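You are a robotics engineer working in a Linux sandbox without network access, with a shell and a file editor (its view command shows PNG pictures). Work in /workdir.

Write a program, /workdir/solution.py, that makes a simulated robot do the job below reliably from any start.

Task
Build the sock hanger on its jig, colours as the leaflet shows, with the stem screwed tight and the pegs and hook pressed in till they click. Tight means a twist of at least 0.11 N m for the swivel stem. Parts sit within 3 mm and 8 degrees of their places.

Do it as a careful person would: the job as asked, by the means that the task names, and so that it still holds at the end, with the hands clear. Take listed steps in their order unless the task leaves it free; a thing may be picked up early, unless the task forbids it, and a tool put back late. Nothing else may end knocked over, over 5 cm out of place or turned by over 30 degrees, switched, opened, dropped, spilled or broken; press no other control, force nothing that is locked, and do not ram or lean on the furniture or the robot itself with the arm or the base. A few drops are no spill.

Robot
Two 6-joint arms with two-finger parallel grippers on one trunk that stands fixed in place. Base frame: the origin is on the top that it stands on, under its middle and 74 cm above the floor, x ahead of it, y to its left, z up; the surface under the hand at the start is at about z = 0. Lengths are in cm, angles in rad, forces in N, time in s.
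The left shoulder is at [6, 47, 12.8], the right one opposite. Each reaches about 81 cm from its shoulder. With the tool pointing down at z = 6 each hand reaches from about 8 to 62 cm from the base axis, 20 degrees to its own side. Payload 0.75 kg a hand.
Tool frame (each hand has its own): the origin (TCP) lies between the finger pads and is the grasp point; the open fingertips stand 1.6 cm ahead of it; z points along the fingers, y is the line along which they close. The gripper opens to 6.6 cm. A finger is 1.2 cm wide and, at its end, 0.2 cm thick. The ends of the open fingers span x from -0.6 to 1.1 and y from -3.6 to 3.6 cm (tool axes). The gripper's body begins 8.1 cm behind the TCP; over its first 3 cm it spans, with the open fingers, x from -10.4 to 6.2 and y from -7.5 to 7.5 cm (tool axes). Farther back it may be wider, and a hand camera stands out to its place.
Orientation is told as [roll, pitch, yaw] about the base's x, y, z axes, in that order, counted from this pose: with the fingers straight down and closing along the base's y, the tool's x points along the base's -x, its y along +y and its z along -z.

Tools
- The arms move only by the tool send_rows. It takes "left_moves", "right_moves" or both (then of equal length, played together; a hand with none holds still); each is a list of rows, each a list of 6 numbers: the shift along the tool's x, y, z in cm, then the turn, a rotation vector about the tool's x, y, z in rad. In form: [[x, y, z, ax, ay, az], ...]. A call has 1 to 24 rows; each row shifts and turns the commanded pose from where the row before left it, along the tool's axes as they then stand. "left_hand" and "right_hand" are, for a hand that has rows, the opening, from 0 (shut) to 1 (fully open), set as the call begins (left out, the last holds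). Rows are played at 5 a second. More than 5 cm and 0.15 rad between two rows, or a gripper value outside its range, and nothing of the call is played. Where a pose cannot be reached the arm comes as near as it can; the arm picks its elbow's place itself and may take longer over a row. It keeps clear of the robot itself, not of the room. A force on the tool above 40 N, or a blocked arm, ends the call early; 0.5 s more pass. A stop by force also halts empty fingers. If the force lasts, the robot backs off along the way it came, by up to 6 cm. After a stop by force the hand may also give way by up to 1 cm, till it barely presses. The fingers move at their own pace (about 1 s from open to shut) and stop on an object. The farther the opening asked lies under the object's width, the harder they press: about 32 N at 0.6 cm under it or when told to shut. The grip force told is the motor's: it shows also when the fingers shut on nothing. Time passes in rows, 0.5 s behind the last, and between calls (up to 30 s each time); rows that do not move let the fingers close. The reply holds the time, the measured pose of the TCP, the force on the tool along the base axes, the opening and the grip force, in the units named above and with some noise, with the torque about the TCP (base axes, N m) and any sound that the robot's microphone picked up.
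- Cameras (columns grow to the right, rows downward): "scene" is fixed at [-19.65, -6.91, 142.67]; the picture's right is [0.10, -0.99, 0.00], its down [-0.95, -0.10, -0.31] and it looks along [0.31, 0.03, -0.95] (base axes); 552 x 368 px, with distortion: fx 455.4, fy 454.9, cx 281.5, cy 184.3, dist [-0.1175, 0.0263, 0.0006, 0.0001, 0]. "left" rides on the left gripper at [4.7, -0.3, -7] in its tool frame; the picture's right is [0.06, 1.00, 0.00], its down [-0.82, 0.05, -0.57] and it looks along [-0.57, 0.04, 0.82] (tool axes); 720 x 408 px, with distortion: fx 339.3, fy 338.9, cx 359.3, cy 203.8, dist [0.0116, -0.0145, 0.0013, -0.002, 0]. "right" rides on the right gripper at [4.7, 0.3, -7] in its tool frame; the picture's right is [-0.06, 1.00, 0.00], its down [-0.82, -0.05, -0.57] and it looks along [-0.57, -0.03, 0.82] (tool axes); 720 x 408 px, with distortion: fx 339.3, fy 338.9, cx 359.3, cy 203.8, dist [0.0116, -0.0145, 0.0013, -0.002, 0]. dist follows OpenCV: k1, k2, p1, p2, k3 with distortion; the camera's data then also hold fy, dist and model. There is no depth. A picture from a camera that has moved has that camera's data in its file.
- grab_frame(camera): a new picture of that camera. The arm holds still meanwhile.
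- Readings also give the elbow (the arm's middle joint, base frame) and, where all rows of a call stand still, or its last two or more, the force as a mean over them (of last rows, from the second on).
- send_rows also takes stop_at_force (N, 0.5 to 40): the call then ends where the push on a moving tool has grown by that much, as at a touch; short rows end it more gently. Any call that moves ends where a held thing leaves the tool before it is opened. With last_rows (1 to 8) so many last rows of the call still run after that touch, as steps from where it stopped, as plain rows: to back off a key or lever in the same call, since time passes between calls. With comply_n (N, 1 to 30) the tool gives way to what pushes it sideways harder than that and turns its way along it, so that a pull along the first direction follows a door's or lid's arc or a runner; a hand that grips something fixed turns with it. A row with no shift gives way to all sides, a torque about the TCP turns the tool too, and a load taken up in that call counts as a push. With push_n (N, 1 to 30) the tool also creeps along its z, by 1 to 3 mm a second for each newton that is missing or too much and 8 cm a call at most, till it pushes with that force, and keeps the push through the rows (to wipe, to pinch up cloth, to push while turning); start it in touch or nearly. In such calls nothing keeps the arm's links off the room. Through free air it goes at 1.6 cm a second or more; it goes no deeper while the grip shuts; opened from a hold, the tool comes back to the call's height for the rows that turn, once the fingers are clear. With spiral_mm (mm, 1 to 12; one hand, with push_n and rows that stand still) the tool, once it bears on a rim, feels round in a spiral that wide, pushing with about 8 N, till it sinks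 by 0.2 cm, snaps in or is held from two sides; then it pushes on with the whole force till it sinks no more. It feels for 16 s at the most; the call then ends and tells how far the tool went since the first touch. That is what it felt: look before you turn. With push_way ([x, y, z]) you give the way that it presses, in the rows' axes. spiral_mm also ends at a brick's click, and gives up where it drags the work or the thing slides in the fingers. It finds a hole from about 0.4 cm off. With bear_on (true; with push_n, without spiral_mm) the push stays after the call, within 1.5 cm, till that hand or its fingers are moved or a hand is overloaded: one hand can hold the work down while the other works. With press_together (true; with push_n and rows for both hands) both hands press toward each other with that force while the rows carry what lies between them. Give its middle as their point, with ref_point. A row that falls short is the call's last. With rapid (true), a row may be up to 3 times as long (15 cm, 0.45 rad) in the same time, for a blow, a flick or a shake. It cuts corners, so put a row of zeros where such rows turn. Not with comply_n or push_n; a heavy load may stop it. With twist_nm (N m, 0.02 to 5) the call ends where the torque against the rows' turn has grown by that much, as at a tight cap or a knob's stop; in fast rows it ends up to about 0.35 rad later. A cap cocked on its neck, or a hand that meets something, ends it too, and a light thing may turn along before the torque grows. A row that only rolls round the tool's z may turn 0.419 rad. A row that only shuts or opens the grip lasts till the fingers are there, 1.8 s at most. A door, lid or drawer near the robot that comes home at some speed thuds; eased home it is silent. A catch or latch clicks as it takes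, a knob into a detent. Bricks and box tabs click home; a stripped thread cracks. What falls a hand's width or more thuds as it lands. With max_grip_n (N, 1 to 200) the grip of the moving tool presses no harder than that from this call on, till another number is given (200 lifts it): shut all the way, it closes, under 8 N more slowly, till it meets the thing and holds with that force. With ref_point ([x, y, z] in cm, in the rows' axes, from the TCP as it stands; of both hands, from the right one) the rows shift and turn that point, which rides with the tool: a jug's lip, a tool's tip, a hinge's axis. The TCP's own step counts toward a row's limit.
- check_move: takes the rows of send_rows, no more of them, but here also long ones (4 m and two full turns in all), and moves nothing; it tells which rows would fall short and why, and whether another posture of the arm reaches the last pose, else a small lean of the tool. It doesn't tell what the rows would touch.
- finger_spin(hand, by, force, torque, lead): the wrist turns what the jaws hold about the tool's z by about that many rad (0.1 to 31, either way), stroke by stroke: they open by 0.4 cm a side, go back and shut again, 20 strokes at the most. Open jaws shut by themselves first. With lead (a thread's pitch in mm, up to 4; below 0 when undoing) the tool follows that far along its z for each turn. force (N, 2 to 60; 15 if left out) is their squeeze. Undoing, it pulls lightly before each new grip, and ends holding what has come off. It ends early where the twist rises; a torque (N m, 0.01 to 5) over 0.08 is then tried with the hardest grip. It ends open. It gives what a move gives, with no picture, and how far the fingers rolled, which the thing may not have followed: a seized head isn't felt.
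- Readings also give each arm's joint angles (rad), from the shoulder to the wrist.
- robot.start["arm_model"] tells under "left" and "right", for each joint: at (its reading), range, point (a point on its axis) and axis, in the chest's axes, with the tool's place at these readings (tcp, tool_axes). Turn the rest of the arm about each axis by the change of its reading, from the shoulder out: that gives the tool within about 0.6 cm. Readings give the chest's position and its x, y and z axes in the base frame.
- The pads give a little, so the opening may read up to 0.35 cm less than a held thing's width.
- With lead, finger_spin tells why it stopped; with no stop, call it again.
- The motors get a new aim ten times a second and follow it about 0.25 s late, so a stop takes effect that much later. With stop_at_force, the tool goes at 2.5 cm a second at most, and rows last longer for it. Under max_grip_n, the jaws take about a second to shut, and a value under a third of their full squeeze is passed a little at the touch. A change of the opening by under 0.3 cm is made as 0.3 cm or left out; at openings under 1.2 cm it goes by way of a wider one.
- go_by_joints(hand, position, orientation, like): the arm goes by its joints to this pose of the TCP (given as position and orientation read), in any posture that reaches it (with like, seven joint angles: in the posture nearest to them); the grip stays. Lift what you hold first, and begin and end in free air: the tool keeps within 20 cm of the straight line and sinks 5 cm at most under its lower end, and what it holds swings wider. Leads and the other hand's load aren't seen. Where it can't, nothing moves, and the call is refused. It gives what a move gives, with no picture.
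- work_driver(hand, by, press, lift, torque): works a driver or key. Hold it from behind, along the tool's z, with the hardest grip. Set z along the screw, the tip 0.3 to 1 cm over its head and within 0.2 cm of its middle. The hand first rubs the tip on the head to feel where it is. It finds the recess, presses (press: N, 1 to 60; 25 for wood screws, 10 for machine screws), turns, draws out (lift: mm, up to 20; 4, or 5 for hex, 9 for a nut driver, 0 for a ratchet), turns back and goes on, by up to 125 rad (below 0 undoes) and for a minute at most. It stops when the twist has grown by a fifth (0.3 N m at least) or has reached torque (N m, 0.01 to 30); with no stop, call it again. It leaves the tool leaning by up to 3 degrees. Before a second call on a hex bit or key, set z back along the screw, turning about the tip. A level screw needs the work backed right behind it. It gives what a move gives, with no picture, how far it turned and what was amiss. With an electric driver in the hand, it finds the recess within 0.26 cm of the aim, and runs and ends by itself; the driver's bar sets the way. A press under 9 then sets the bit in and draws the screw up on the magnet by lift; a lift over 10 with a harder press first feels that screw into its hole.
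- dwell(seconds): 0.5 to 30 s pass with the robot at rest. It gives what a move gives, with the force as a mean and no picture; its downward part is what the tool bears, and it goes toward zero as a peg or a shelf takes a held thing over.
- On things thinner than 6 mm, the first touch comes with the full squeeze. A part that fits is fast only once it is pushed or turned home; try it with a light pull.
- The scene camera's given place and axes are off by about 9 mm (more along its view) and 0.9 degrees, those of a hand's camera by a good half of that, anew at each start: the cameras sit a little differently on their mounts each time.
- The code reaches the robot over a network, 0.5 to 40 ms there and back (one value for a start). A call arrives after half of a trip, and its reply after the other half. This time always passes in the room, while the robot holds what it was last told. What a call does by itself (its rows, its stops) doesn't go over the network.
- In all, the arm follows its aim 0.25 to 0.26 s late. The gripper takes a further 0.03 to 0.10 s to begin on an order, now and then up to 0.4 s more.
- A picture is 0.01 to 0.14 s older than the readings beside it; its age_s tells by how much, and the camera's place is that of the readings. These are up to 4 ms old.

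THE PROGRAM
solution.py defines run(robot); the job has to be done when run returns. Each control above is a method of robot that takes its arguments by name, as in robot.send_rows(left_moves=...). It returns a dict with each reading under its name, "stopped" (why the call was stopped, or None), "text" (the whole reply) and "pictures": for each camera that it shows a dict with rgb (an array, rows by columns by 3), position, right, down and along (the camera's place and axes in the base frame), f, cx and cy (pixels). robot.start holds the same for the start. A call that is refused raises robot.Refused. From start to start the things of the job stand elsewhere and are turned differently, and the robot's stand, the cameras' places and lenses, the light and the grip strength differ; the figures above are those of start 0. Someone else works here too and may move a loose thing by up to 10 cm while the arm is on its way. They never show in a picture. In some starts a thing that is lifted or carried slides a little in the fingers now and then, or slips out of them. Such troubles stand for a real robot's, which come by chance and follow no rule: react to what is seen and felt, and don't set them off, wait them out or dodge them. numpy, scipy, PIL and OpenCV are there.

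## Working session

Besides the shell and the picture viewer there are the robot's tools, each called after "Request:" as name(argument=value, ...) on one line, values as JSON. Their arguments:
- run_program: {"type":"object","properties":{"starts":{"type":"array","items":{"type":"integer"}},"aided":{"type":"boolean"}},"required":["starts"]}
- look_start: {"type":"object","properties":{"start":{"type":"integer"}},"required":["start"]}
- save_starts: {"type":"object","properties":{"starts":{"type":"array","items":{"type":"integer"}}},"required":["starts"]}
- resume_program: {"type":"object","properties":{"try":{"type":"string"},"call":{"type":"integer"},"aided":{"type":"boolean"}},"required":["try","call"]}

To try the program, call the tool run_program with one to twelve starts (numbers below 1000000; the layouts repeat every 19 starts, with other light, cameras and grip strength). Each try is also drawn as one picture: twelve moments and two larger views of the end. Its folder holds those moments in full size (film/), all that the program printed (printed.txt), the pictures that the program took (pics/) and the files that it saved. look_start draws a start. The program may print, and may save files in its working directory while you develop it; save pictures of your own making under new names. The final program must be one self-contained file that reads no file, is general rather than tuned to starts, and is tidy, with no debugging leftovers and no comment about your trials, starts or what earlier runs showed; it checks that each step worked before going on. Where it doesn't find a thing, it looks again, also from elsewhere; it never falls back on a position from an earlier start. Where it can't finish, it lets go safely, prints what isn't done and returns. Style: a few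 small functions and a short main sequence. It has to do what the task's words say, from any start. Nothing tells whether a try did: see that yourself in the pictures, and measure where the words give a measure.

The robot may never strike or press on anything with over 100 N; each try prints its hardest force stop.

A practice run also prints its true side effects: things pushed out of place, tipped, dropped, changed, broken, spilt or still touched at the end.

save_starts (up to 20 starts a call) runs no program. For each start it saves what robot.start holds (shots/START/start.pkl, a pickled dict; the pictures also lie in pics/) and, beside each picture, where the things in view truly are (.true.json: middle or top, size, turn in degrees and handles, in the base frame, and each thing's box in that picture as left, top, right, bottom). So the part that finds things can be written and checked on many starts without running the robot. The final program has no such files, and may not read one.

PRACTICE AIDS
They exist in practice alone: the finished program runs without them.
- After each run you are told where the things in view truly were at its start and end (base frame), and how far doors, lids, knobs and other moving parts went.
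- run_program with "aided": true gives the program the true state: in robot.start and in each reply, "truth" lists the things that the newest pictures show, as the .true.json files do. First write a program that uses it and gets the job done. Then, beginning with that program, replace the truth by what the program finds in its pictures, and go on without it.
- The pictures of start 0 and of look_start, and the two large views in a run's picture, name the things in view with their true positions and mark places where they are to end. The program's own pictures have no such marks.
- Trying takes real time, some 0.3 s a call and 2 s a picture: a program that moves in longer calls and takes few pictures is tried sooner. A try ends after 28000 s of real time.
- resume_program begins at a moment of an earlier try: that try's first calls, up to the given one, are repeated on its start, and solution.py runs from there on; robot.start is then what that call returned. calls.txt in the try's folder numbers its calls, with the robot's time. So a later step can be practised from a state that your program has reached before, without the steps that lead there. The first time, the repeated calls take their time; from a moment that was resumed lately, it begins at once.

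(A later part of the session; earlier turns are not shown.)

```bash
cd /workdir; cat src/e_handling.py
```

```text
# ---------------------------------------------------------------- taking parts up and laying them down

Move = namedtuple("Move", "score room arm q poses width part hold")
Grip = namedtuple("Grip", "alongs opening tilts")  # alongs: how far below the part's origin; tilts in degrees
Stroke = namedtuple("Stroke", "place trailing angle")  # places along a peg; the way, counted from that between them
Drag = namedtuple("Drag", "score stand offset swept")  # swept: the pegs in the stand's way
APPROACH = shift(0, 0, -np.array([10, 6.5, 4, 2, 0]))
BEHIND_TIPS = shift(-.2, 0, -TIP)  # the tool, seen from between its fingertips
AMPLE, ENOUGH = .8, .3  # room round the hand
BENT = 1.05  # an arm whose elbow is straighter than this is hard to steer
MOUNTING_GRIPS = {PEG: Grip([0], 3.3, (50, 57, 64, 70)), STEM: Grip([0], 4.4, (26, 36, 50, 65)),
                  HOOK: Grip([0], 4.2, (26, 36, 50, 65))}
ANY_TILT = (-112, -97, -82, -67, -52, 52, 67, 82, 97, 112)
FREEING_GRIPS = [Grip([0], 3.2, ANY_TILT), Grip((2.4, 3.6, 4.8), 2.2, ANY_TILT)]
STROKES = [*(Stroke(0, 6.9, angle) for angle in (0, -.4, .4, -.9, .9, -1.5, 1.5, -2, 2)),
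           Stroke(5.3, 0, -1.5), Stroke(5.3, 0, 1.5), Stroke(6.4, 0, 0)]
LONGEST_PUSH = 4.5  # after which the peg is looked at again
LEEWAY = 4.0  # how far a stand may be moved from its place
HOLES = (-8, -2.5, 3)  # where a stand has pairs of holes, counted toward the part that it bears


def best(moves):
    return max(filter(None, moves), key=lambda move: move.score, default=None)


def choose(bench, arms, paths, width, solids, costs=0, part=None, holds=None, from_here=False):
    """Of some paths for a hand, the one with the most room less its cost; None if no arm can follow any.

    from_here tells that they begin where the hand is now, and that what it holds goes along.
    """
    shape, moves, steps = hand(width), [], paths.shape[1] - from_here
    lowest = (paths[:, -1, Z, :3] @ shape[:, :3].T - shape[:, 3]).min(1) + paths[:, -1, Z, 3]
    feet = [foot.solids(.2)[0] for foot in bench.fixed if foot.kind is FOOT]
    for arm in arms:
        q, around = arm.joints(paths, slack=.05 * from_here), [*solids, *bench.other(arm).solids(PARK)]
        able = np.flatnonzero((np.abs(np.diff(q, axis=1)) < .5).all((1, 2)) & (lowest > .13))
        price = costs + .04 * norm(q[:, 0] - arm.q, axis=1) + 1.2 * np.maximum(BENT - q[..., 2].min(1), 0)
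        price += .4 * sum(norm(q[:, 0] - move.q, axis=1) < .4 for move in bench.failed if move.arm is arm)
        rooms, checked = np.full(len(q), AMPLE), np.zeros(len(q), int)
        while len(able):  # only the paths that may still win are checked further, from their ends back
            top = able[np.argsort((price - rooms)[able])[:60]]
            if checked[top[0]] == steps:
                k = top[0]
                hold = None if holds is None else holds[k]
                moves.append(Move(rooms[k] - price[k], rooms[k], arm, q[k, 0], paths[k], width, part, hold))
                break
            top = top[checked[top] < steps]
            checked[top] += 1
            angles = q[top, -checked[top]]
            as_read = carry_balls(arm.links(angles + arm.sag)[2], shape)  # where the robot believes its hand to be
            rooms[top] = np.min([rooms[top], clearance(arm.balls(angles, width, from_here), around, AMPLE),
                                 clearance(as_read, feet, AMPLE)], 0)
    return best(moves)


def plan_grasp(bench, part, grip, but=(), later=np.zeros((0, 4, 4))):
    """A move that grips a part, and can then take it through some later poses."""
    spins = np.arange(0, 6.2, np.pi / (2 if part.kind is HOOK else 18))
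    along, spin, tilt, depth = grid(grip.alongs, spins, np.radians(grip.tilts), (.9, 1.2))
    holds = shift(.2, 0, depth) @ turn(Y, np.pi + tilt) @ turn(Z, spin) @ shift(0, 0, along)
    tools = part.pose @ inv(holds)
    good = tools[:, Z, Z] < -.7 + .3 * (part.pose[Z, Z] > .9)
    costs = .5 * (depth - .9) + .8 * np.abs(tools[:, Z, Y]) + .3 * tools[:, Z, Z] + .1 * np.abs(tilt)
    paths = np.concatenate([tools[good, None] @ APPROACH, later @ inv(holds[good, None])], 1)
    solids = bench.solids([part, *but]) + part.solids(-.8)
    return choose(bench, bench.arms, paths, grip.opening, solids, costs[good], part, holds[good])


def pushed(peg, stroke, distances):
    """The frames of a stroke so far along its way, and the peg's poses there as its other end trails."""
    spot, lever = at(peg.pose @ shift(0, 0, -stroke.place)), stroke.trailing - stroke.place
    heading = np.arctan2(-lever * peg.pose[Y, Z], -lever * peg.pose[X, Z]) + stroke.angle
    frames = shift(*spot[:2], .45) @ turn(Z, heading) @ shift(distances, 0, 0)
    swing = stroke.angle - 2 * np.arctan(np.tan(stroke.angle / 2) * np.exp(distances / abs(lever)))
    return frames, frames @ turn(Z, swing) @ inv(frames[0]) @ peg.pose


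def useful_strokes(bench, peg):
    """The strokes that take a peg past all but other pegs, with what each gains; the most useful first."""
    pegs, found = [thing for thing in bench.loose if thing.kind is PEG], []
    for stroke, length in product(STROKES, (2.5, LONGEST_PUSH, 9, 13)):
        poses = pushed(peg, stroke, np.linspace(0, length, 9))[1]
        balls = carry_balls(shift(.4 * UP) @ poses, PEG.balls)
        rooms = clearance(balls, bench.solids(pegs), 4)
        if rooms.min() > min(rooms[0], 0) - .25 and (length <= LONGEST_PUSH or abs(stroke.angle) < 1):
            grasp = plan_grasp(bench, Thing(PEG, None, poses[-1]), FREEING_GRIPS[1], [peg])
            gain = max(grasp.room if grasp else -1, -1) - AMPLE + .1 * rooms[-1] - .02 * length
            gain += .3 * clearance(balls, bench.solids([peg]), 0).min() - .1 * (stroke.place > 6)
            found.append((gain, stroke, min(length, LONGEST_PUSH)))
    return sorted(found, reverse=True)


def onward(tools, along):
    """Paths that come in to the tools' poses, go along and draw back."""
    return np.concatenate([tools[:, None] @ APPROACH, along, along[:, -1:] @ APPROACH[[2, 0]]], 1)


def plan_stroke(bench, peg, frames, end, overhang, gain):
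    """A move of the shut fingertips that pushes a peg along the frames, leaning over it by so much at most."""
    behind, facing, lean, roll = grid(np.arange(.6, 3, .5), AROUND, (.05, .25, .45, .6), np.arange(12) * np.pi / 6)
    tools = shift(-behind, 0, 0) @ turn(Z, facing) @ turn(Y, np.pi - lean) @ turn(Z, roll - facing) @ BEHIND_TIPS
    gap = clearance(carry_balls(frames[0] @ tools, hand(0)[:2 * len(FINGER)]), peg.solids())
    good = (gap > .2) & (gap < .75) & (-tools[:, X, Z] < overhang)
    along = frames[1:] @ (shift(gap, 0, 0) @ tools)[good, None]
    costs = (.2 * lean + .1 * np.abs(np.cos(roll)) + np.maximum(.4 - gap, 0) - gain)[good]
    paths = onward(frames[0] @ tools[good], along)
    return choose(bench, bench.arms, paths, 0, bench.solids([peg]), costs, peg, inv(along[:, -1]) @ end)


def plan_push(bench, peg):
    """A stroke that slides a peg toward where it can be gripped."""
    moves = []
    for gain, stroke, length in useful_strokes(bench, peg):
        if moves and best(moves).score > gain + AMPLE:
            break
        frames, poses = pushed(peg, stroke, np.linspace(0, length, 4))
        rolls = stroke.place == 0 and abs(stroke.angle) > .5  # the round head would jam under a leaning finger
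        move = plan_stroke(bench, peg, frames, poses[-1], .2 if rolls else .5, gain)
        moves += [move] if move and move.room > -ENOUGH else []
    return best(moves)


def useful_drags(bench, peg):
    """The shifts of the nearest stand that give a peg more room and keep the stand near its place."""
    stand = min(bench.all(STAND, "wood"), key=lambda stand: norm(at(stand.pose - peg.pose)))
    block = [BLOCK._replace(pose=stand.pose @ BLOCK.pose)]
    rim = carry_balls(stand.pose, skin([(-7, -11, 11, -5.8, 5.8), (-6.9, -11, 11, -5.8, 5.8)], 2, 0))
    fixed = [solid for thing in bench.fixed + bench.all(LEAFLET, "white") for solid in thing.solids()]
    pegs = [thing for thing in bench.loose if thing.kind is PEG]
    for heading, reach in product(np.arange(0, 6.2, np.pi / 12), (LEEWAY, LEEWAY / 2)):
        offset = at(turn(Z, heading) @ shift(reach, 0, 0)) - bench.dragged.get(stand.pose[Y, 3] > 0, 0)
        steps = shift(np.linspace(0, 1, 5)[:, None] * offset)
        rooms = clearance(carry_balls(steps, rim), fixed)
        gaps_left = {other: clearance(carry_balls(inv(steps) @ other.pose, PEG.balls)[..., None, :], block, 6)
                     for other in pegs}
        swept = [other for other, gap in gaps_left.items() if gap[2:].min() < min(gap[0].min() + .5, .4)]
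        gain = np.mean(gaps_left[peg][-1] - gaps_left[peg][0])
        if gain > .8 and rooms.min() >= min(rooms[0], .8):
            yield Drag(gain - len(swept), stand, offset, swept)


def plan_drag(bench, drag):
    """A move that slides a stand with the fingertips in two of its holes."""
    stand = drag.stand
    borne = [at(inv(stand.pose) @ thing.pose) for thing in bench.loose if thing.kind in (STEM, HOOK)]
    hole, yaw = grid(np.multiply(HOLES, np.sign(min(borne, key=norm, default=[1])[X])), (0, np.pi))
    tools = stand.pose @ shift(hole, 0, -.55) @ turn(Z, yaw) @ turn(Y, np.pi) @ BEHIND_TIPS
    paths = onward(tools, shift(np.linspace(0, 1, 4)[1:, None] * drag.offset) @ tools[:, None])
    return choose(bench, bench.arms, paths, 5.25, bench.solids([stand]), .03 * np.abs(hole) + len(drag.swept), stand)


def worth(move):
    """A move's room, or less if it is awkward, gains little or has failed before."""
    return min(move.room, move.score + .4)


def options(bench, parts):
    """Ways to get at one of the parts, the plainest first: each an action and the moves that would do it."""
    def freeing(pegs):
        return [plan_grasp(bench, peg, grip) for peg in pegs for grip in FREEING_GRIPS]
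    yield "take", [plan_grasp(bench, part, MOUNTING_GRIPS[part.kind]) for part in parts]
    pegs = [part for part in parts if part.kind is PEG]
    yield "free", freeing(pegs)
    beside = [thing for thing in bench.loose if thing.kind is PEG and thing not in parts and
              any(clearance(carry_balls(thing.pose, PEG.balls), part.solids()) < 2.5 for part in parts)]
    yield "free", freeing(beside)
    yield "push", [plan_push(bench, peg) for peg in pegs]
    drag = best(drag for peg in pegs for drag in useful_drags(bench, peg))
    if drag:
        yield "free", freeing(drag.swept)
        yield "push", [plan_drag(bench, drag)]
        beside += [peg for peg in drag.swept if peg not in parts]
    yield "push", [plan_push(bench, peg) for peg in beside]


def plan_pick(bench, parts):
    """What to do first to get one of the parts, and with which move: take it, free a peg, or push something aside."""
    found = []
    for action, moves in options(bench, parts):
        move = best(moves)
        if move and worth(move) > ENOUGH:
            return action, move
        found += [(action, move)] if move and move.room > -ENOUGH else []
    if not found:
        raise Trouble("the part cannot be reached" if parts else "the part was not found")
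    return max(found, key=lambda option: worth(option[1]))


def begin(bench, move):
    bench.move = move
    bench.park(bench.other(move.arm))
    bench.go(move.arm, move.q, move.width)


def aim(bench, kind, colour):
    """Brings a hand to the start of the best move, looks from there and plans anew, till the plan stands."""
    earlier = []
    while len(earlier) < 7:
        action, move = plan_pick(bench, bench.all(kind, colour))
        stands = any(old.arm is move.arm and norm((move.q - old.q)[:5]) < .25 for old in earlier)
        begin(bench, move if stands else move._replace(width=max(move.width, 3.3)))
        if stands:
            return action, move
        bench.check(bench.picture(move.arm))
        earlier.append(move)
    raise Trouble("the looks at the %s %s do not agree" % (colour, kind.name))


def close_on(move):
    """Goes in from the start of a move and grips its part."""
    arm = move.arm
    try:
        arm.trace(move.poses[1:3], .3)
        arm.trace(move.poses[3:5], .15)
        arm.grip(0)
        if arm.width < .3:
            raise Trouble("the fingers missed the %s" % move.part)
    except Trouble:
        back_out(move)
        raise
    arm.load, arm.hold = move.part, move.hold


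def back_out(move):
    move.arm.load = None
    move.arm.grip(move.width)
    move.arm.slide(move.poses[0])


def take(bench, move):
    """Grips the part and draws it clear."""
    close_on(move)
    bench.loose.remove(move.part)
    way_out = plan_lift(bench, move.arm)
    if way_out is None or way_out.room < -.5:
        back_out(move)
        raise Trouble("the %s cannot be lifted" % move.part)
    lift(way_out)


def lift(move):
    move.arm.trace(move.poses[[2, 4]], .45)
    move.arm.slide(move.poses[-1])


def plan_lift(bench, arm):
    """A move that raises what has been gripped, first drawing it sideways if something overhangs it."""
    tool = arm.tool()
    heading, pull, back, twist = grid(np.arange(16) * np.pi / 8, (0, 1, 2.5, 4, 6), (0, .5, 1), np.arange(-2, 3) * .3)
    aside = pull[:, None] * np.c_[np.cos(heading), np.sin(heading), 0 * pull]
    rise = UP - back[:, None] * (UP + tool[:3, Z])
    steps = [shift(at(tool) + up * rise + share * aside) @ turn(Z, share * twist) @ shift(-at(tool))
             for up, share in ((0, 0), (1, .3), (2, .7), (3, 1), (4.5, 1), (6, 1), (7.5, 1), (10, 1))]
    paths = np.stack(steps, 1) @ tool
    rooms = clearance(carry_balls(paths[:, 3:] @ arm.hold, arm.load.kind.balls), bench.solids(), 1.5)
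    costs = .03 * pull + .1 * back + .2 * np.abs(twist) + .6 * (1.5 - rooms.min(1))  # a held part may hang lower
    return choose(bench, [arm], paths, arm.width, bench.solids(), costs, from_here=True)


def lay_down(bench, arm):
    """Lays the held part on a free spot of the table, where it is easy to take again."""
    part, grip = arm.load, MOUNTING_GRIPS[arm.load.kind]
    x, y, yaw = grid(np.arange(12, 56, 3), np.arange(-45, 46, 3), AROUND)
    rests = shift(x, y, .1) @ turn(Z, yaw) @ part.kind.rests[0]
    again = rests @ turn(Z, np.pi) @ inv(shift(.2, 0, .9) @ turn(Y, np.pi + np.radians(grip.tilts[1])))
    good = clearance(carry_balls(rests, part.kind.balls), bench.solids()) > 2.9
    good &= np.isfinite(arm.joints(again[:, None] @ APPROACH)).all((1, 2))
    rests, again = rests[good], again[good]
    rooms = clearance(carry_balls(again, hand(4)), bench.solids())
    costs = .015 * norm(at(rests) - at(arm.tool()), axis=1) - .3 * rooms
    k, spin, pitch = grid(np.argsort(costs)[:40], np.arange(0, 6.2, np.pi / 12), (0, .15, .4, .8))
    foot = shift(part.kind.balls[part.kind.balls[:, Z].argmin(), :3])
    tools = rests[k.astype(int)] @ foot @ turn(Y, pitch) @ inv(foot) @ turn(Z, spin) @ inv(arm.hold)
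    costs = costs[k.astype(int)] + 2 * np.abs(tools[:, Z, Y]) + 4 * pitch + .3 * tools[:, Z, Z]
    paths = shift(0, 0, np.array([10, 5, 1.5, 0])) @ tools[:, None]
    move = choose(bench, [arm], paths, grip.opening, bench.solids(), costs)
    if move is None:
        raise Trouble("no place was found to lay the %s down" % part)
    begin(bench, move._replace(width=None))
    with suppress(Trouble):
        arm.trace(move.poses[2:], .25)
    bench.loose.append(let_go(arm))
    arm.slide(move.poses[0])


def let_go(arm):
    """Opens the fingers. Returns the part, with the pose that it was left in."""
    part, part.pose = arm.load, arm.tool() @ arm.hold
    arm.grip(MOUNTING_GRIPS[part.kind].opening)
    arm.load = None
    return part


def push(bench, move):
    """Makes a stroke, giving it up where the fingertips are held back, and looks at what it did."""
    arm, thing = move.arm, move.part
    try:
        arm.trace(move.poses[1:3], .3)
        arm.trace(move.poses[3:5], .15)
        sag = arm.sag
        for pose in move.poses[5:8]:
            with suppress(Stopped):
                arm.slide(pose, .4, stop_at_force=20)
            if norm(at(arm.tool() - pose)) > .7:
                arm.sag = sag
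                break
    finally:
        arm.slide(arm.tool() @ APPROACH[0])
    if thing.kind is STAND:
        side = thing.pose[Y, 3] > 0
        bench.dragged[side] = bench.dragged.get(side, 0) + at(move.poses[7] - move.poses[4])
        return bench.survey()
    before, thing.pose = carry(thing.pose, PEG.inside), move.poses[7] @ move.hold
    for view in bench.look_down(carry(thing.pose, PEG.inside[[0, -3]])[:, :2]):
        bench.check(view)
    if any(norm(carry(peg.pose, PEG.inside) - before, axis=1).max() < 1 for peg in bench.all(PEG, thing.colour)):
        bench.failed.append(move)


def fetch(bench, kind, colour):
    """Takes up a part with a grip that it can be mounted with. Returns the arm that holds it."""
    for _ in range(10):
        action, move = aim(bench, kind, colour)
        if action == "push":
            push(bench, move)
            continue
        take(bench, move)
        if action == "take":
            return move.arm
        lay_down(bench, move.arm)
    raise Trouble("no %s %s could be got free" % (colour, kind.name))
```

```bash
cd /workdir; cat src/f_job.py
```

```text
# ---------------------------------------------------------------- building the hanger

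Seat = namedtuple("Seat", "kind colour x y")
HOME = {PEG: 9.1, STEM: 12.5, HOOK: 15.3}  # heights of the parts' origins: when home,
ENTERED = {PEG: 12.7, STEM: 13.1, HOOK: 15.8}  # when set in far enough to be let go,
DIPPED = {PEG: 14.2, STEM: 13.3, HOOK: 16.0}  # when in but not yet caught,
HOVER = {PEG: 16.7, STEM: 15.3, HOOK: 17.9}  # and when clear above their seats
PIVOT, UPRIGHT = 8.0, .97  # the height at which a peg may tip in its eye; the cosine of the most lean put up with
TIGHT = .2  # N m as read: the twist asked for, and the wrist's own friction


def seat_pose(bench, seat, height):
    return bench.ring @ shift(seat.x, seat.y, height)


def read_leaflet(bench):
    """The parts' seats in the leaflet's order, with the colours that its view from above gives the eyes."""
    sheet = bench.all(LEAFLET, "white")[0].pose @ shift(0, -15.1, -6.05) @ turn(Y, -np.pi / 2)
    x, y, scale = grid(*[np.arange(-3, 3, .15)] * 2, (.34, .354, .37))
    places = sheet @ shift(x, y, 0) @ (np.eye(4) * np.c_[scale, scale, 0 * scale, 1 + 0 * scale][:, None])
    for arm in sorted(bench.arms, key=lambda arm: norm(arm.shoulder - at(sheet))):
        bench.park(bench.other(arm))
        facing = np.arctan2(sheet[Y, Z], sheet[X, Z])
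        for view in bench.look(arm, cameras(at(sheet), facing + np.array([-.3, 0, .3]), (.6, .8, 1), (17, 20, 24))):
            match = ring_match(view, places, 1.5)
            eyes = carry(places[match.argmax()], EYES)
            red, yellow = (evidence([view], colour, eyes, 1.5)[0].reshape(3, 4).mean(1) for colour in ("red", "yellow"))
            colours = np.where(red > .3, "red", np.where(yellow > .3, "yellow", "white")).tolist()
            if match.max() > .25 and len(set(colours)) == 3:
                pegs = [Seat(PEG, colours[k // 4], x, y) for k, (x, y, _) in enumerate(EYES)]
                return pegs + [Seat(STEM, "black", 0, 0), Seat(HOOK, "blue", 0, 0)]
    raise Trouble("the leaflet could not be read")


def watch(bench, arm, backdrop, covers=()):
    """Measures with the other hand's camera how the part lies in the fingers, where it can only slide and swing."""
    part, tool, view = arm.load, arm.tool(), bench.picture(backdrop.arm)
    near, far = sorted(arm.fingers(), key=lambda points: norm(points.mean(0) - at(view.pose)))
    for points in (near, *covers, *[far] * (part.colour in ("white", "black"))):
        view.hide(points)
    view.keep_new(part.colour, backdrop)
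    view.fill_gaps(part.colour)
    x, z, swing = grid(*[np.arange(-1.2, 1.3, .15)] * 2, np.arange(-1.2, 1.25, .05))
    poses = tool @ shift(at(arm.hold)) @ shift(x, 0, z) @ turn(Y, swing) @ shift(-at(arm.hold)) @ arm.hold
    shade, seen = evidence([view], part.colour, carry(poses, part.kind.body))
    part.pose = poses[np.argmax((shade - .5 * seen).mean(1) - .04 * np.hypot(x, z) - .08 * np.abs(swing))]
    part.refine([view], (.3, 0, .3, 0, .1, 0), tool, (2.5, 1.3))
    shade, seen = evidence([view], part.colour, carry(part.pose, part.kind.body))
    if shade.sum() < .55 * seen.sum() or seen.mean() < .06:
        raise Trouble("the %s is not seen in the fingers" % part)
    arm.hold = inv(tool) @ part.pose


def inspect(bench, seat):
    """Looks at a seat from two sides, and notes whether its part stands in it, and how high."""
    views, part = [], Thing(seat.kind, seat.colour, seat_pose(bench, seat, ENTERED[seat.kind]))
    bench.placed[seat] = part
    for arm in bench.arms:
        bench.park(bench.other(arm))
        views += bench.look_across(arm, part, arm.sign * np.arange(.3, 2.5, .2))
    for view in views:
        view.maps = {"white": view.colour("shaded white"), "black": view.colour("jet")}
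        view.fill_gaps(part.colour)
    bench.all(LEAFLET, "white")[0].hide_in(views)
    heights, turns = np.arange(HOME[seat.kind] - .4, ENTERED[seat.kind] + 1.5, .1), np.arange(0, 6.2, np.pi / 12)
    height, side, lean, spin = grid(heights, turns, (0, .3, .45, .6) if seat.kind is PEG else [0], AROUND[:4])
    tipped = seat_pose(bench, seat, PIVOT) @ turn(Z, side) @ turn(Y, lean * (height > 10.5))
    poses = tipped @ turn(Z, spin) @ shift(0, 0, height - PIVOT)
    part.pose = poses[np.argmax(part.match(views, poses)[0] - .2 * lean)]
    part.refine(views, (.1, .1, .3, .02, .02, .2) if part.pose[Z, Z] > UPRIGHT else (.4, .4, .4, .1, .1, .2))
    if part.match(views)[0] < .4:
        del bench.placed[seat]


def upright(bench, seat, pose, height):
    """The pose, turned as little as can be, that stands upright over the seat."""
    righted = from_row(np.r_[0, 0, 0, np.cross(pose[:3, Z], UP)]) @ pose
    return shift(at(seat_pose(bench, seat, height)) - at(righted)) @ righted


def holding(bench, arm, seat, height):
    """The tool's pose that holds its part upright over the seat."""
    return upright(bench, seat, arm.tool() @ arm.hold, height) @ inv(arm.hold)


def come_near(bench, arm, seat, attempt):
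    """Brings the held part near its seat, and the other hand's camera to the side. Returns that camera's view."""
    heights = np.array([HOVER[seat.kind], ENTERED[seat.kind]])
    spins = np.arange(.5, 24) * np.pi / 12
    paths = seat_pose(bench, seat, heights) @ turn(Z, spins)[:, None] @ inv(arm.hold)
    paths = np.concatenate([shift(0, 0, 3) @ paths[:, :1] @ shift(0, 0, -6), paths], 1)
    costs = .3 * np.abs(paths[:, 1, X, Y]) * (seat.colour == "white")  # or it would be seen against the leaflet
    costs += .07 * np.cos(8 * spins)  # a peg that stands square to the ring tips easily
    move = choose(bench, [arm], paths, 4.4, bench.solids(), costs)
    if move is None or move.room < ENOUGH:
        raise Trouble("the %s cannot be brought to its seat as it is held" % arm.load)
    begin(bench, move._replace(width=None))
    tool, askew = move.poses[1], np.tile(np.arange(-1.2, 1.3, .2), 2)
    sides = np.arctan2(tool[Y, Y], tool[X, Y]) + np.repeat([0, np.pi], len(askew) // 2) + askew
    arm.load.pose = tool @ arm.hold
    costs = askew ** 2 + .4 * attempt * CHANCE.random(len(askew))  # a later attempt looks from elsewhere
    for view in bench.look_across(bench.other(arm), arm.load, sides, arm.solids(arm.joints(tool)), costs):
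        arm.trace([tool], .3)
        return view
    raise Trouble("the %s cannot be looked at" % arm.load)


def off_seat(bench, part, seat):
    """How far the part's axis strays from its seat's."""
    return norm(carry(inv(seat_pose(bench, seat, 0)) @ part.pose, part.kind.balls[:, :3] * UP)[:, :2], axis=1).max()


def set_in(bench, arm, seat):
    """Sets the held part into its seat. It must be seen to be in before it catches, for then it would lift the ring."""
    part = arm.load
    eye = at(seat_pose(bench, seat, np.repeat([6.5, RING_TOP], 8)) @ turn(Z, np.tile(AROUND, 2)) @ shift(1.4, 0, 0))
    for attempt in range(4):
        backdrop = come_near(bench, arm, seat, attempt)
        watch(bench, arm, backdrop)
        if part.pose[Z, Z] < UPRIGHT:
            continue
        poses = [holding(bench, arm, seat, height) for height in np.linspace(HOVER[seat.kind], DIPPED[seat.kind], 3)]
        with suppress(Trouble):
            arm.trace(poses[:1], .2)
            arm.trace(poses[1:], .15)
        with suppress(Trouble):
            watch(bench, arm, backdrop, [eye] * (seat.kind is PEG))
            if off_seat(bench, part, seat) < .6 and part.pose[Z, 3] < DIPPED[seat.kind] + .6:
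                break
        arm.slide(poses[0], .6)
    else:
        raise Trouble("the %s does not go into its seat" % part)
    with suppress(Trouble):
        arm.trace([shift(0, 0, ENTERED[seat.kind] - DIPPED[seat.kind]) @ poses[-1]], .25)
    leave(bench, arm, seat)


def leave(bench, arm, seat):
    """Lets go of the part in its seat, and takes the hand away."""
    bench.placed[seat] = let_go(arm)
    heading, rise, back = grid(AROUND, (1, 3, 4), (0, 2.5, 4))
    goals = shift(np.cos(heading) * .3, np.sin(heading) * .3, rise) @ arm.tool() @ shift(0, 0, -back)
    far = rise + back > 3
    paths = np.array([[arm.tool(), *between(arm.tool(), goal, 3)] for goal in goals[far]])
    move = choose(bench, [arm], paths, arm.width, bench.solids(), -.02 * (rise + back)[far], from_here=True)
    if move is None:
        raise Trouble("the hand cannot be drawn back from the %s" % bench.placed[seat])
    arm.slide(move.poses[-1])


def press_peg(bench, seat):
    """Presses a peg home with the shut fingertips."""
    peg = bench.placed[seat]
    facing, lean, roll = grid(AROUND, (0, .15, .3, .45), AROUND)
    tools = turn(Z, facing) @ turn(Y, np.pi - lean) @ turn(Z, roll) @ BEHIND_TIPS
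    corners = carry(tools, grid((-.42, .82), (-.6, .6), [TIP]).T)
    weights = np.exp(-corners[..., 2:] / .05)
    tools = shift(-(weights * corners).sum(1) / weights.sum(1)) @ tools  # with the place that touches at the origin
    heights = np.array([peg.pose[Z, 3] + 3, peg.pose[Z, 3] + .8, HOME[PEG]]) + .7
    paths = seat_pose(bench, seat, heights) @ tools[:, None]
    move = choose(bench, bench.arms, paths, .8, bench.solids([peg]), 2 * lean)
    if move is None or move.room < ENOUGH:
        raise Trouble("the %s cannot be reached from above" % peg)
    begin(bench, move)
    move.arm.trace(move.poses[1:2], .15)
    try:
        move.arm.press(move.poses[2])
    finally:
        move.arm.slide(move.poses[0])


def grip_again(bench, part, goal):
    """Grips a part where it stands in its seat, so that it can be brought to a goal. Returns the move."""
    move = plan_grasp(bench, part, MOUNTING_GRIPS[part.kind], later=between(part.pose, goal, 3))
    if move is None or move.room < 0:
        raise Trouble("the %s cannot be reached in its seat" % part)
    begin(bench, move)
    close_on(move)
    return move


def stand_up(bench, seat):
    """Rights a peg that has tipped over in its eye, and turns it a little."""
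    peg = bench.placed[seat]
    height = PIVOT + norm(at(peg.pose - seat_pose(bench, seat, PIVOT)))
    move = grip_again(bench, peg, upright(bench, seat, peg.pose, height) @ turn(Z, .25))
    try:
        move.arm.trace(move.poses[5:], .2)
    finally:
        leave(bench, move.arm, seat)


def press_hook(bench, seat):
    """Grips the hook where it stands on the stem, and presses it home."""
    hook = bench.placed[seat]
    arm = grip_again(bench, hook, upright(bench, seat, hook.pose, HOME[HOOK])).arm
    try:
        arm.press(holding(bench, arm, seat, HOME[HOOK]))
    finally:
        leave(bench, arm, seat)


def stroke(bench, arm, seat, squeeze):
    """Winds the open hand back, grips the stem and turns it on. Returns whether it is tight."""
    roll = -arm.sign * np.eye(6)[5]
    arm.follow([arm.q - (arm.q @ roll + 2.6) * roll])
    arm.trace([upright(bench, seat, arm.tool() @ turn(Y, np.pi), HOME[STEM] + 1.1) @ turn(Y, np.pi)], .12)
    try:
        arm.grip(0, max_grip_n=squeeze)
        if abs(arm.width - 2.5) > .3:
            raise Trouble("the stem is not between the fingers")
        with suppress(Stopped):
            arm.play([arm.aim + 5 * roll], twist_nm=TIGHT - .05)
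        arm.play(arm.aim + np.array([.05, .1, .15, .15])[:, None] * roll)
        return abs(arm.reply[arm.side + "_ft_torque"][Z]) > TIGHT
    finally:
        arm.grip(4.2, max_grip_n=200)


def tighten_stem(bench, seat):
    """Screws the stem down by strokes of the wrist, with a grip that slips before the thread comes to harm."""
    paths = seat_pose(bench, seat, HOME[STEM] + np.array([5, 3, 1.1])) @ (turn(Z, AROUND) @ turn(Y, np.pi))[:, None]
    move = choose(bench, bench.arms, paths, 4.2, bench.solids([bench.placed[seat]]))
    if move is None:
        raise Trouble("the stem cannot be reached from above")
    begin(bench, move)
    move.arm.trace(move.poses[1:])
    try:
        tight = any(stroke(bench, move.arm, seat, squeeze) for squeeze in (22, 22, 22, 22, 22, 26, 30))
    finally:
        move.arm.slide(shift(0, 0, 4) @ move.arm.tool())
    if not tight:
        raise Trouble("the stem does not come tight")


def make_fast(bench, seat):
    """Screws the stem tight, or presses a peg or the hook in unless it has clicked already."""
    if seat.kind is STEM:
        tighten_stem(bench, seat)
        inspect(bench, seat)
        if seat not in bench.placed or abs(bench.placed[seat].pose[Z, 3] - HOME[STEM]) > .35:
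            raise Trouble("the stem is not seen to be home")
        return
    if seat.kind is PEG and bench.placed[seat].pose[Z, Z] < UPRIGHT:
        stand_up(bench, seat)
    if not any(arm.clicked for arm in bench.arms):
        (press_peg if seat.kind is PEG else press_hook)(bench, seat)
    if not any(arm.clicked for arm in bench.arms):
        raise Trouble("the %s did not click" % bench.placed[seat])
    bench.placed[seat].pose[Z, 3] = HOME[seat.kind]


def mount(bench, seat):
    """Puts a part into its seat and makes it fast. A second try begins with a fresh look at everything."""
    if bench.begun == seat:
        inspect(bench, seat)
        bench.survey()
    bench.begun = seat
    if seat not in bench.placed:
        for arm in bench.arms:
            arm.clicked = False
        set_in(bench, fetch(bench, seat.kind, seat.colour), seat)
    make_fast(bench, seat)


def prepare(bench):
    """Finds the ring and the things round it. Returns the seats, in the leaflet's order."""
    if bench.ring is None:
        calibrate(bench)
    bench.survey()
    return read_leaflet(bench)


def clear_hands(bench):
    """Lays down what the hands still hold, and parks them."""
    for arm in bench.arms:
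        if arm.load:
            arm.grip(0)
            if arm.width > .3:
                lay_down(bench, arm)
        arm.load = None
    for arm in bench.arms:
        try:
            bench.park(arm)
        except NoWay:
            for way_out in filter(None, [plan_lift(bench, arm)]):
                lift(way_out)
            bench.park(arm)
        arm.settle()


def persist(bench, step, *details, tries=8):
    """Does a step; after trouble, clears the hands and tries again."""
    for attempt in range(tries):
        try:
            if attempt:
                clear_hands(bench)
            return step(bench, *details)
        except (Trouble, bench.robot.Refused) as trouble:
            print("Trouble:", trouble)
            bench.failed += [bench.move] if bench.move else []
    raise Trouble("given up after %d tries" % tries)


def run(robot):
    bench, todo = Bench(robot), None
    try:
        todo = persist(bench, prepare)
        while todo:
            persist(bench, mount, todo[0])
            todo.pop(0)
        print("The hanger is built.")
    except Trouble as trouble:
        left = ", ".join("%s %s" % (seat.colour, seat.kind.name) for seat in todo) if todo else "the whole hanger"
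        print("Not done (%s): %s" % (trouble, left))
    with suppress(Trouble):
        persist(bench, clear_hands, tries=2)
```

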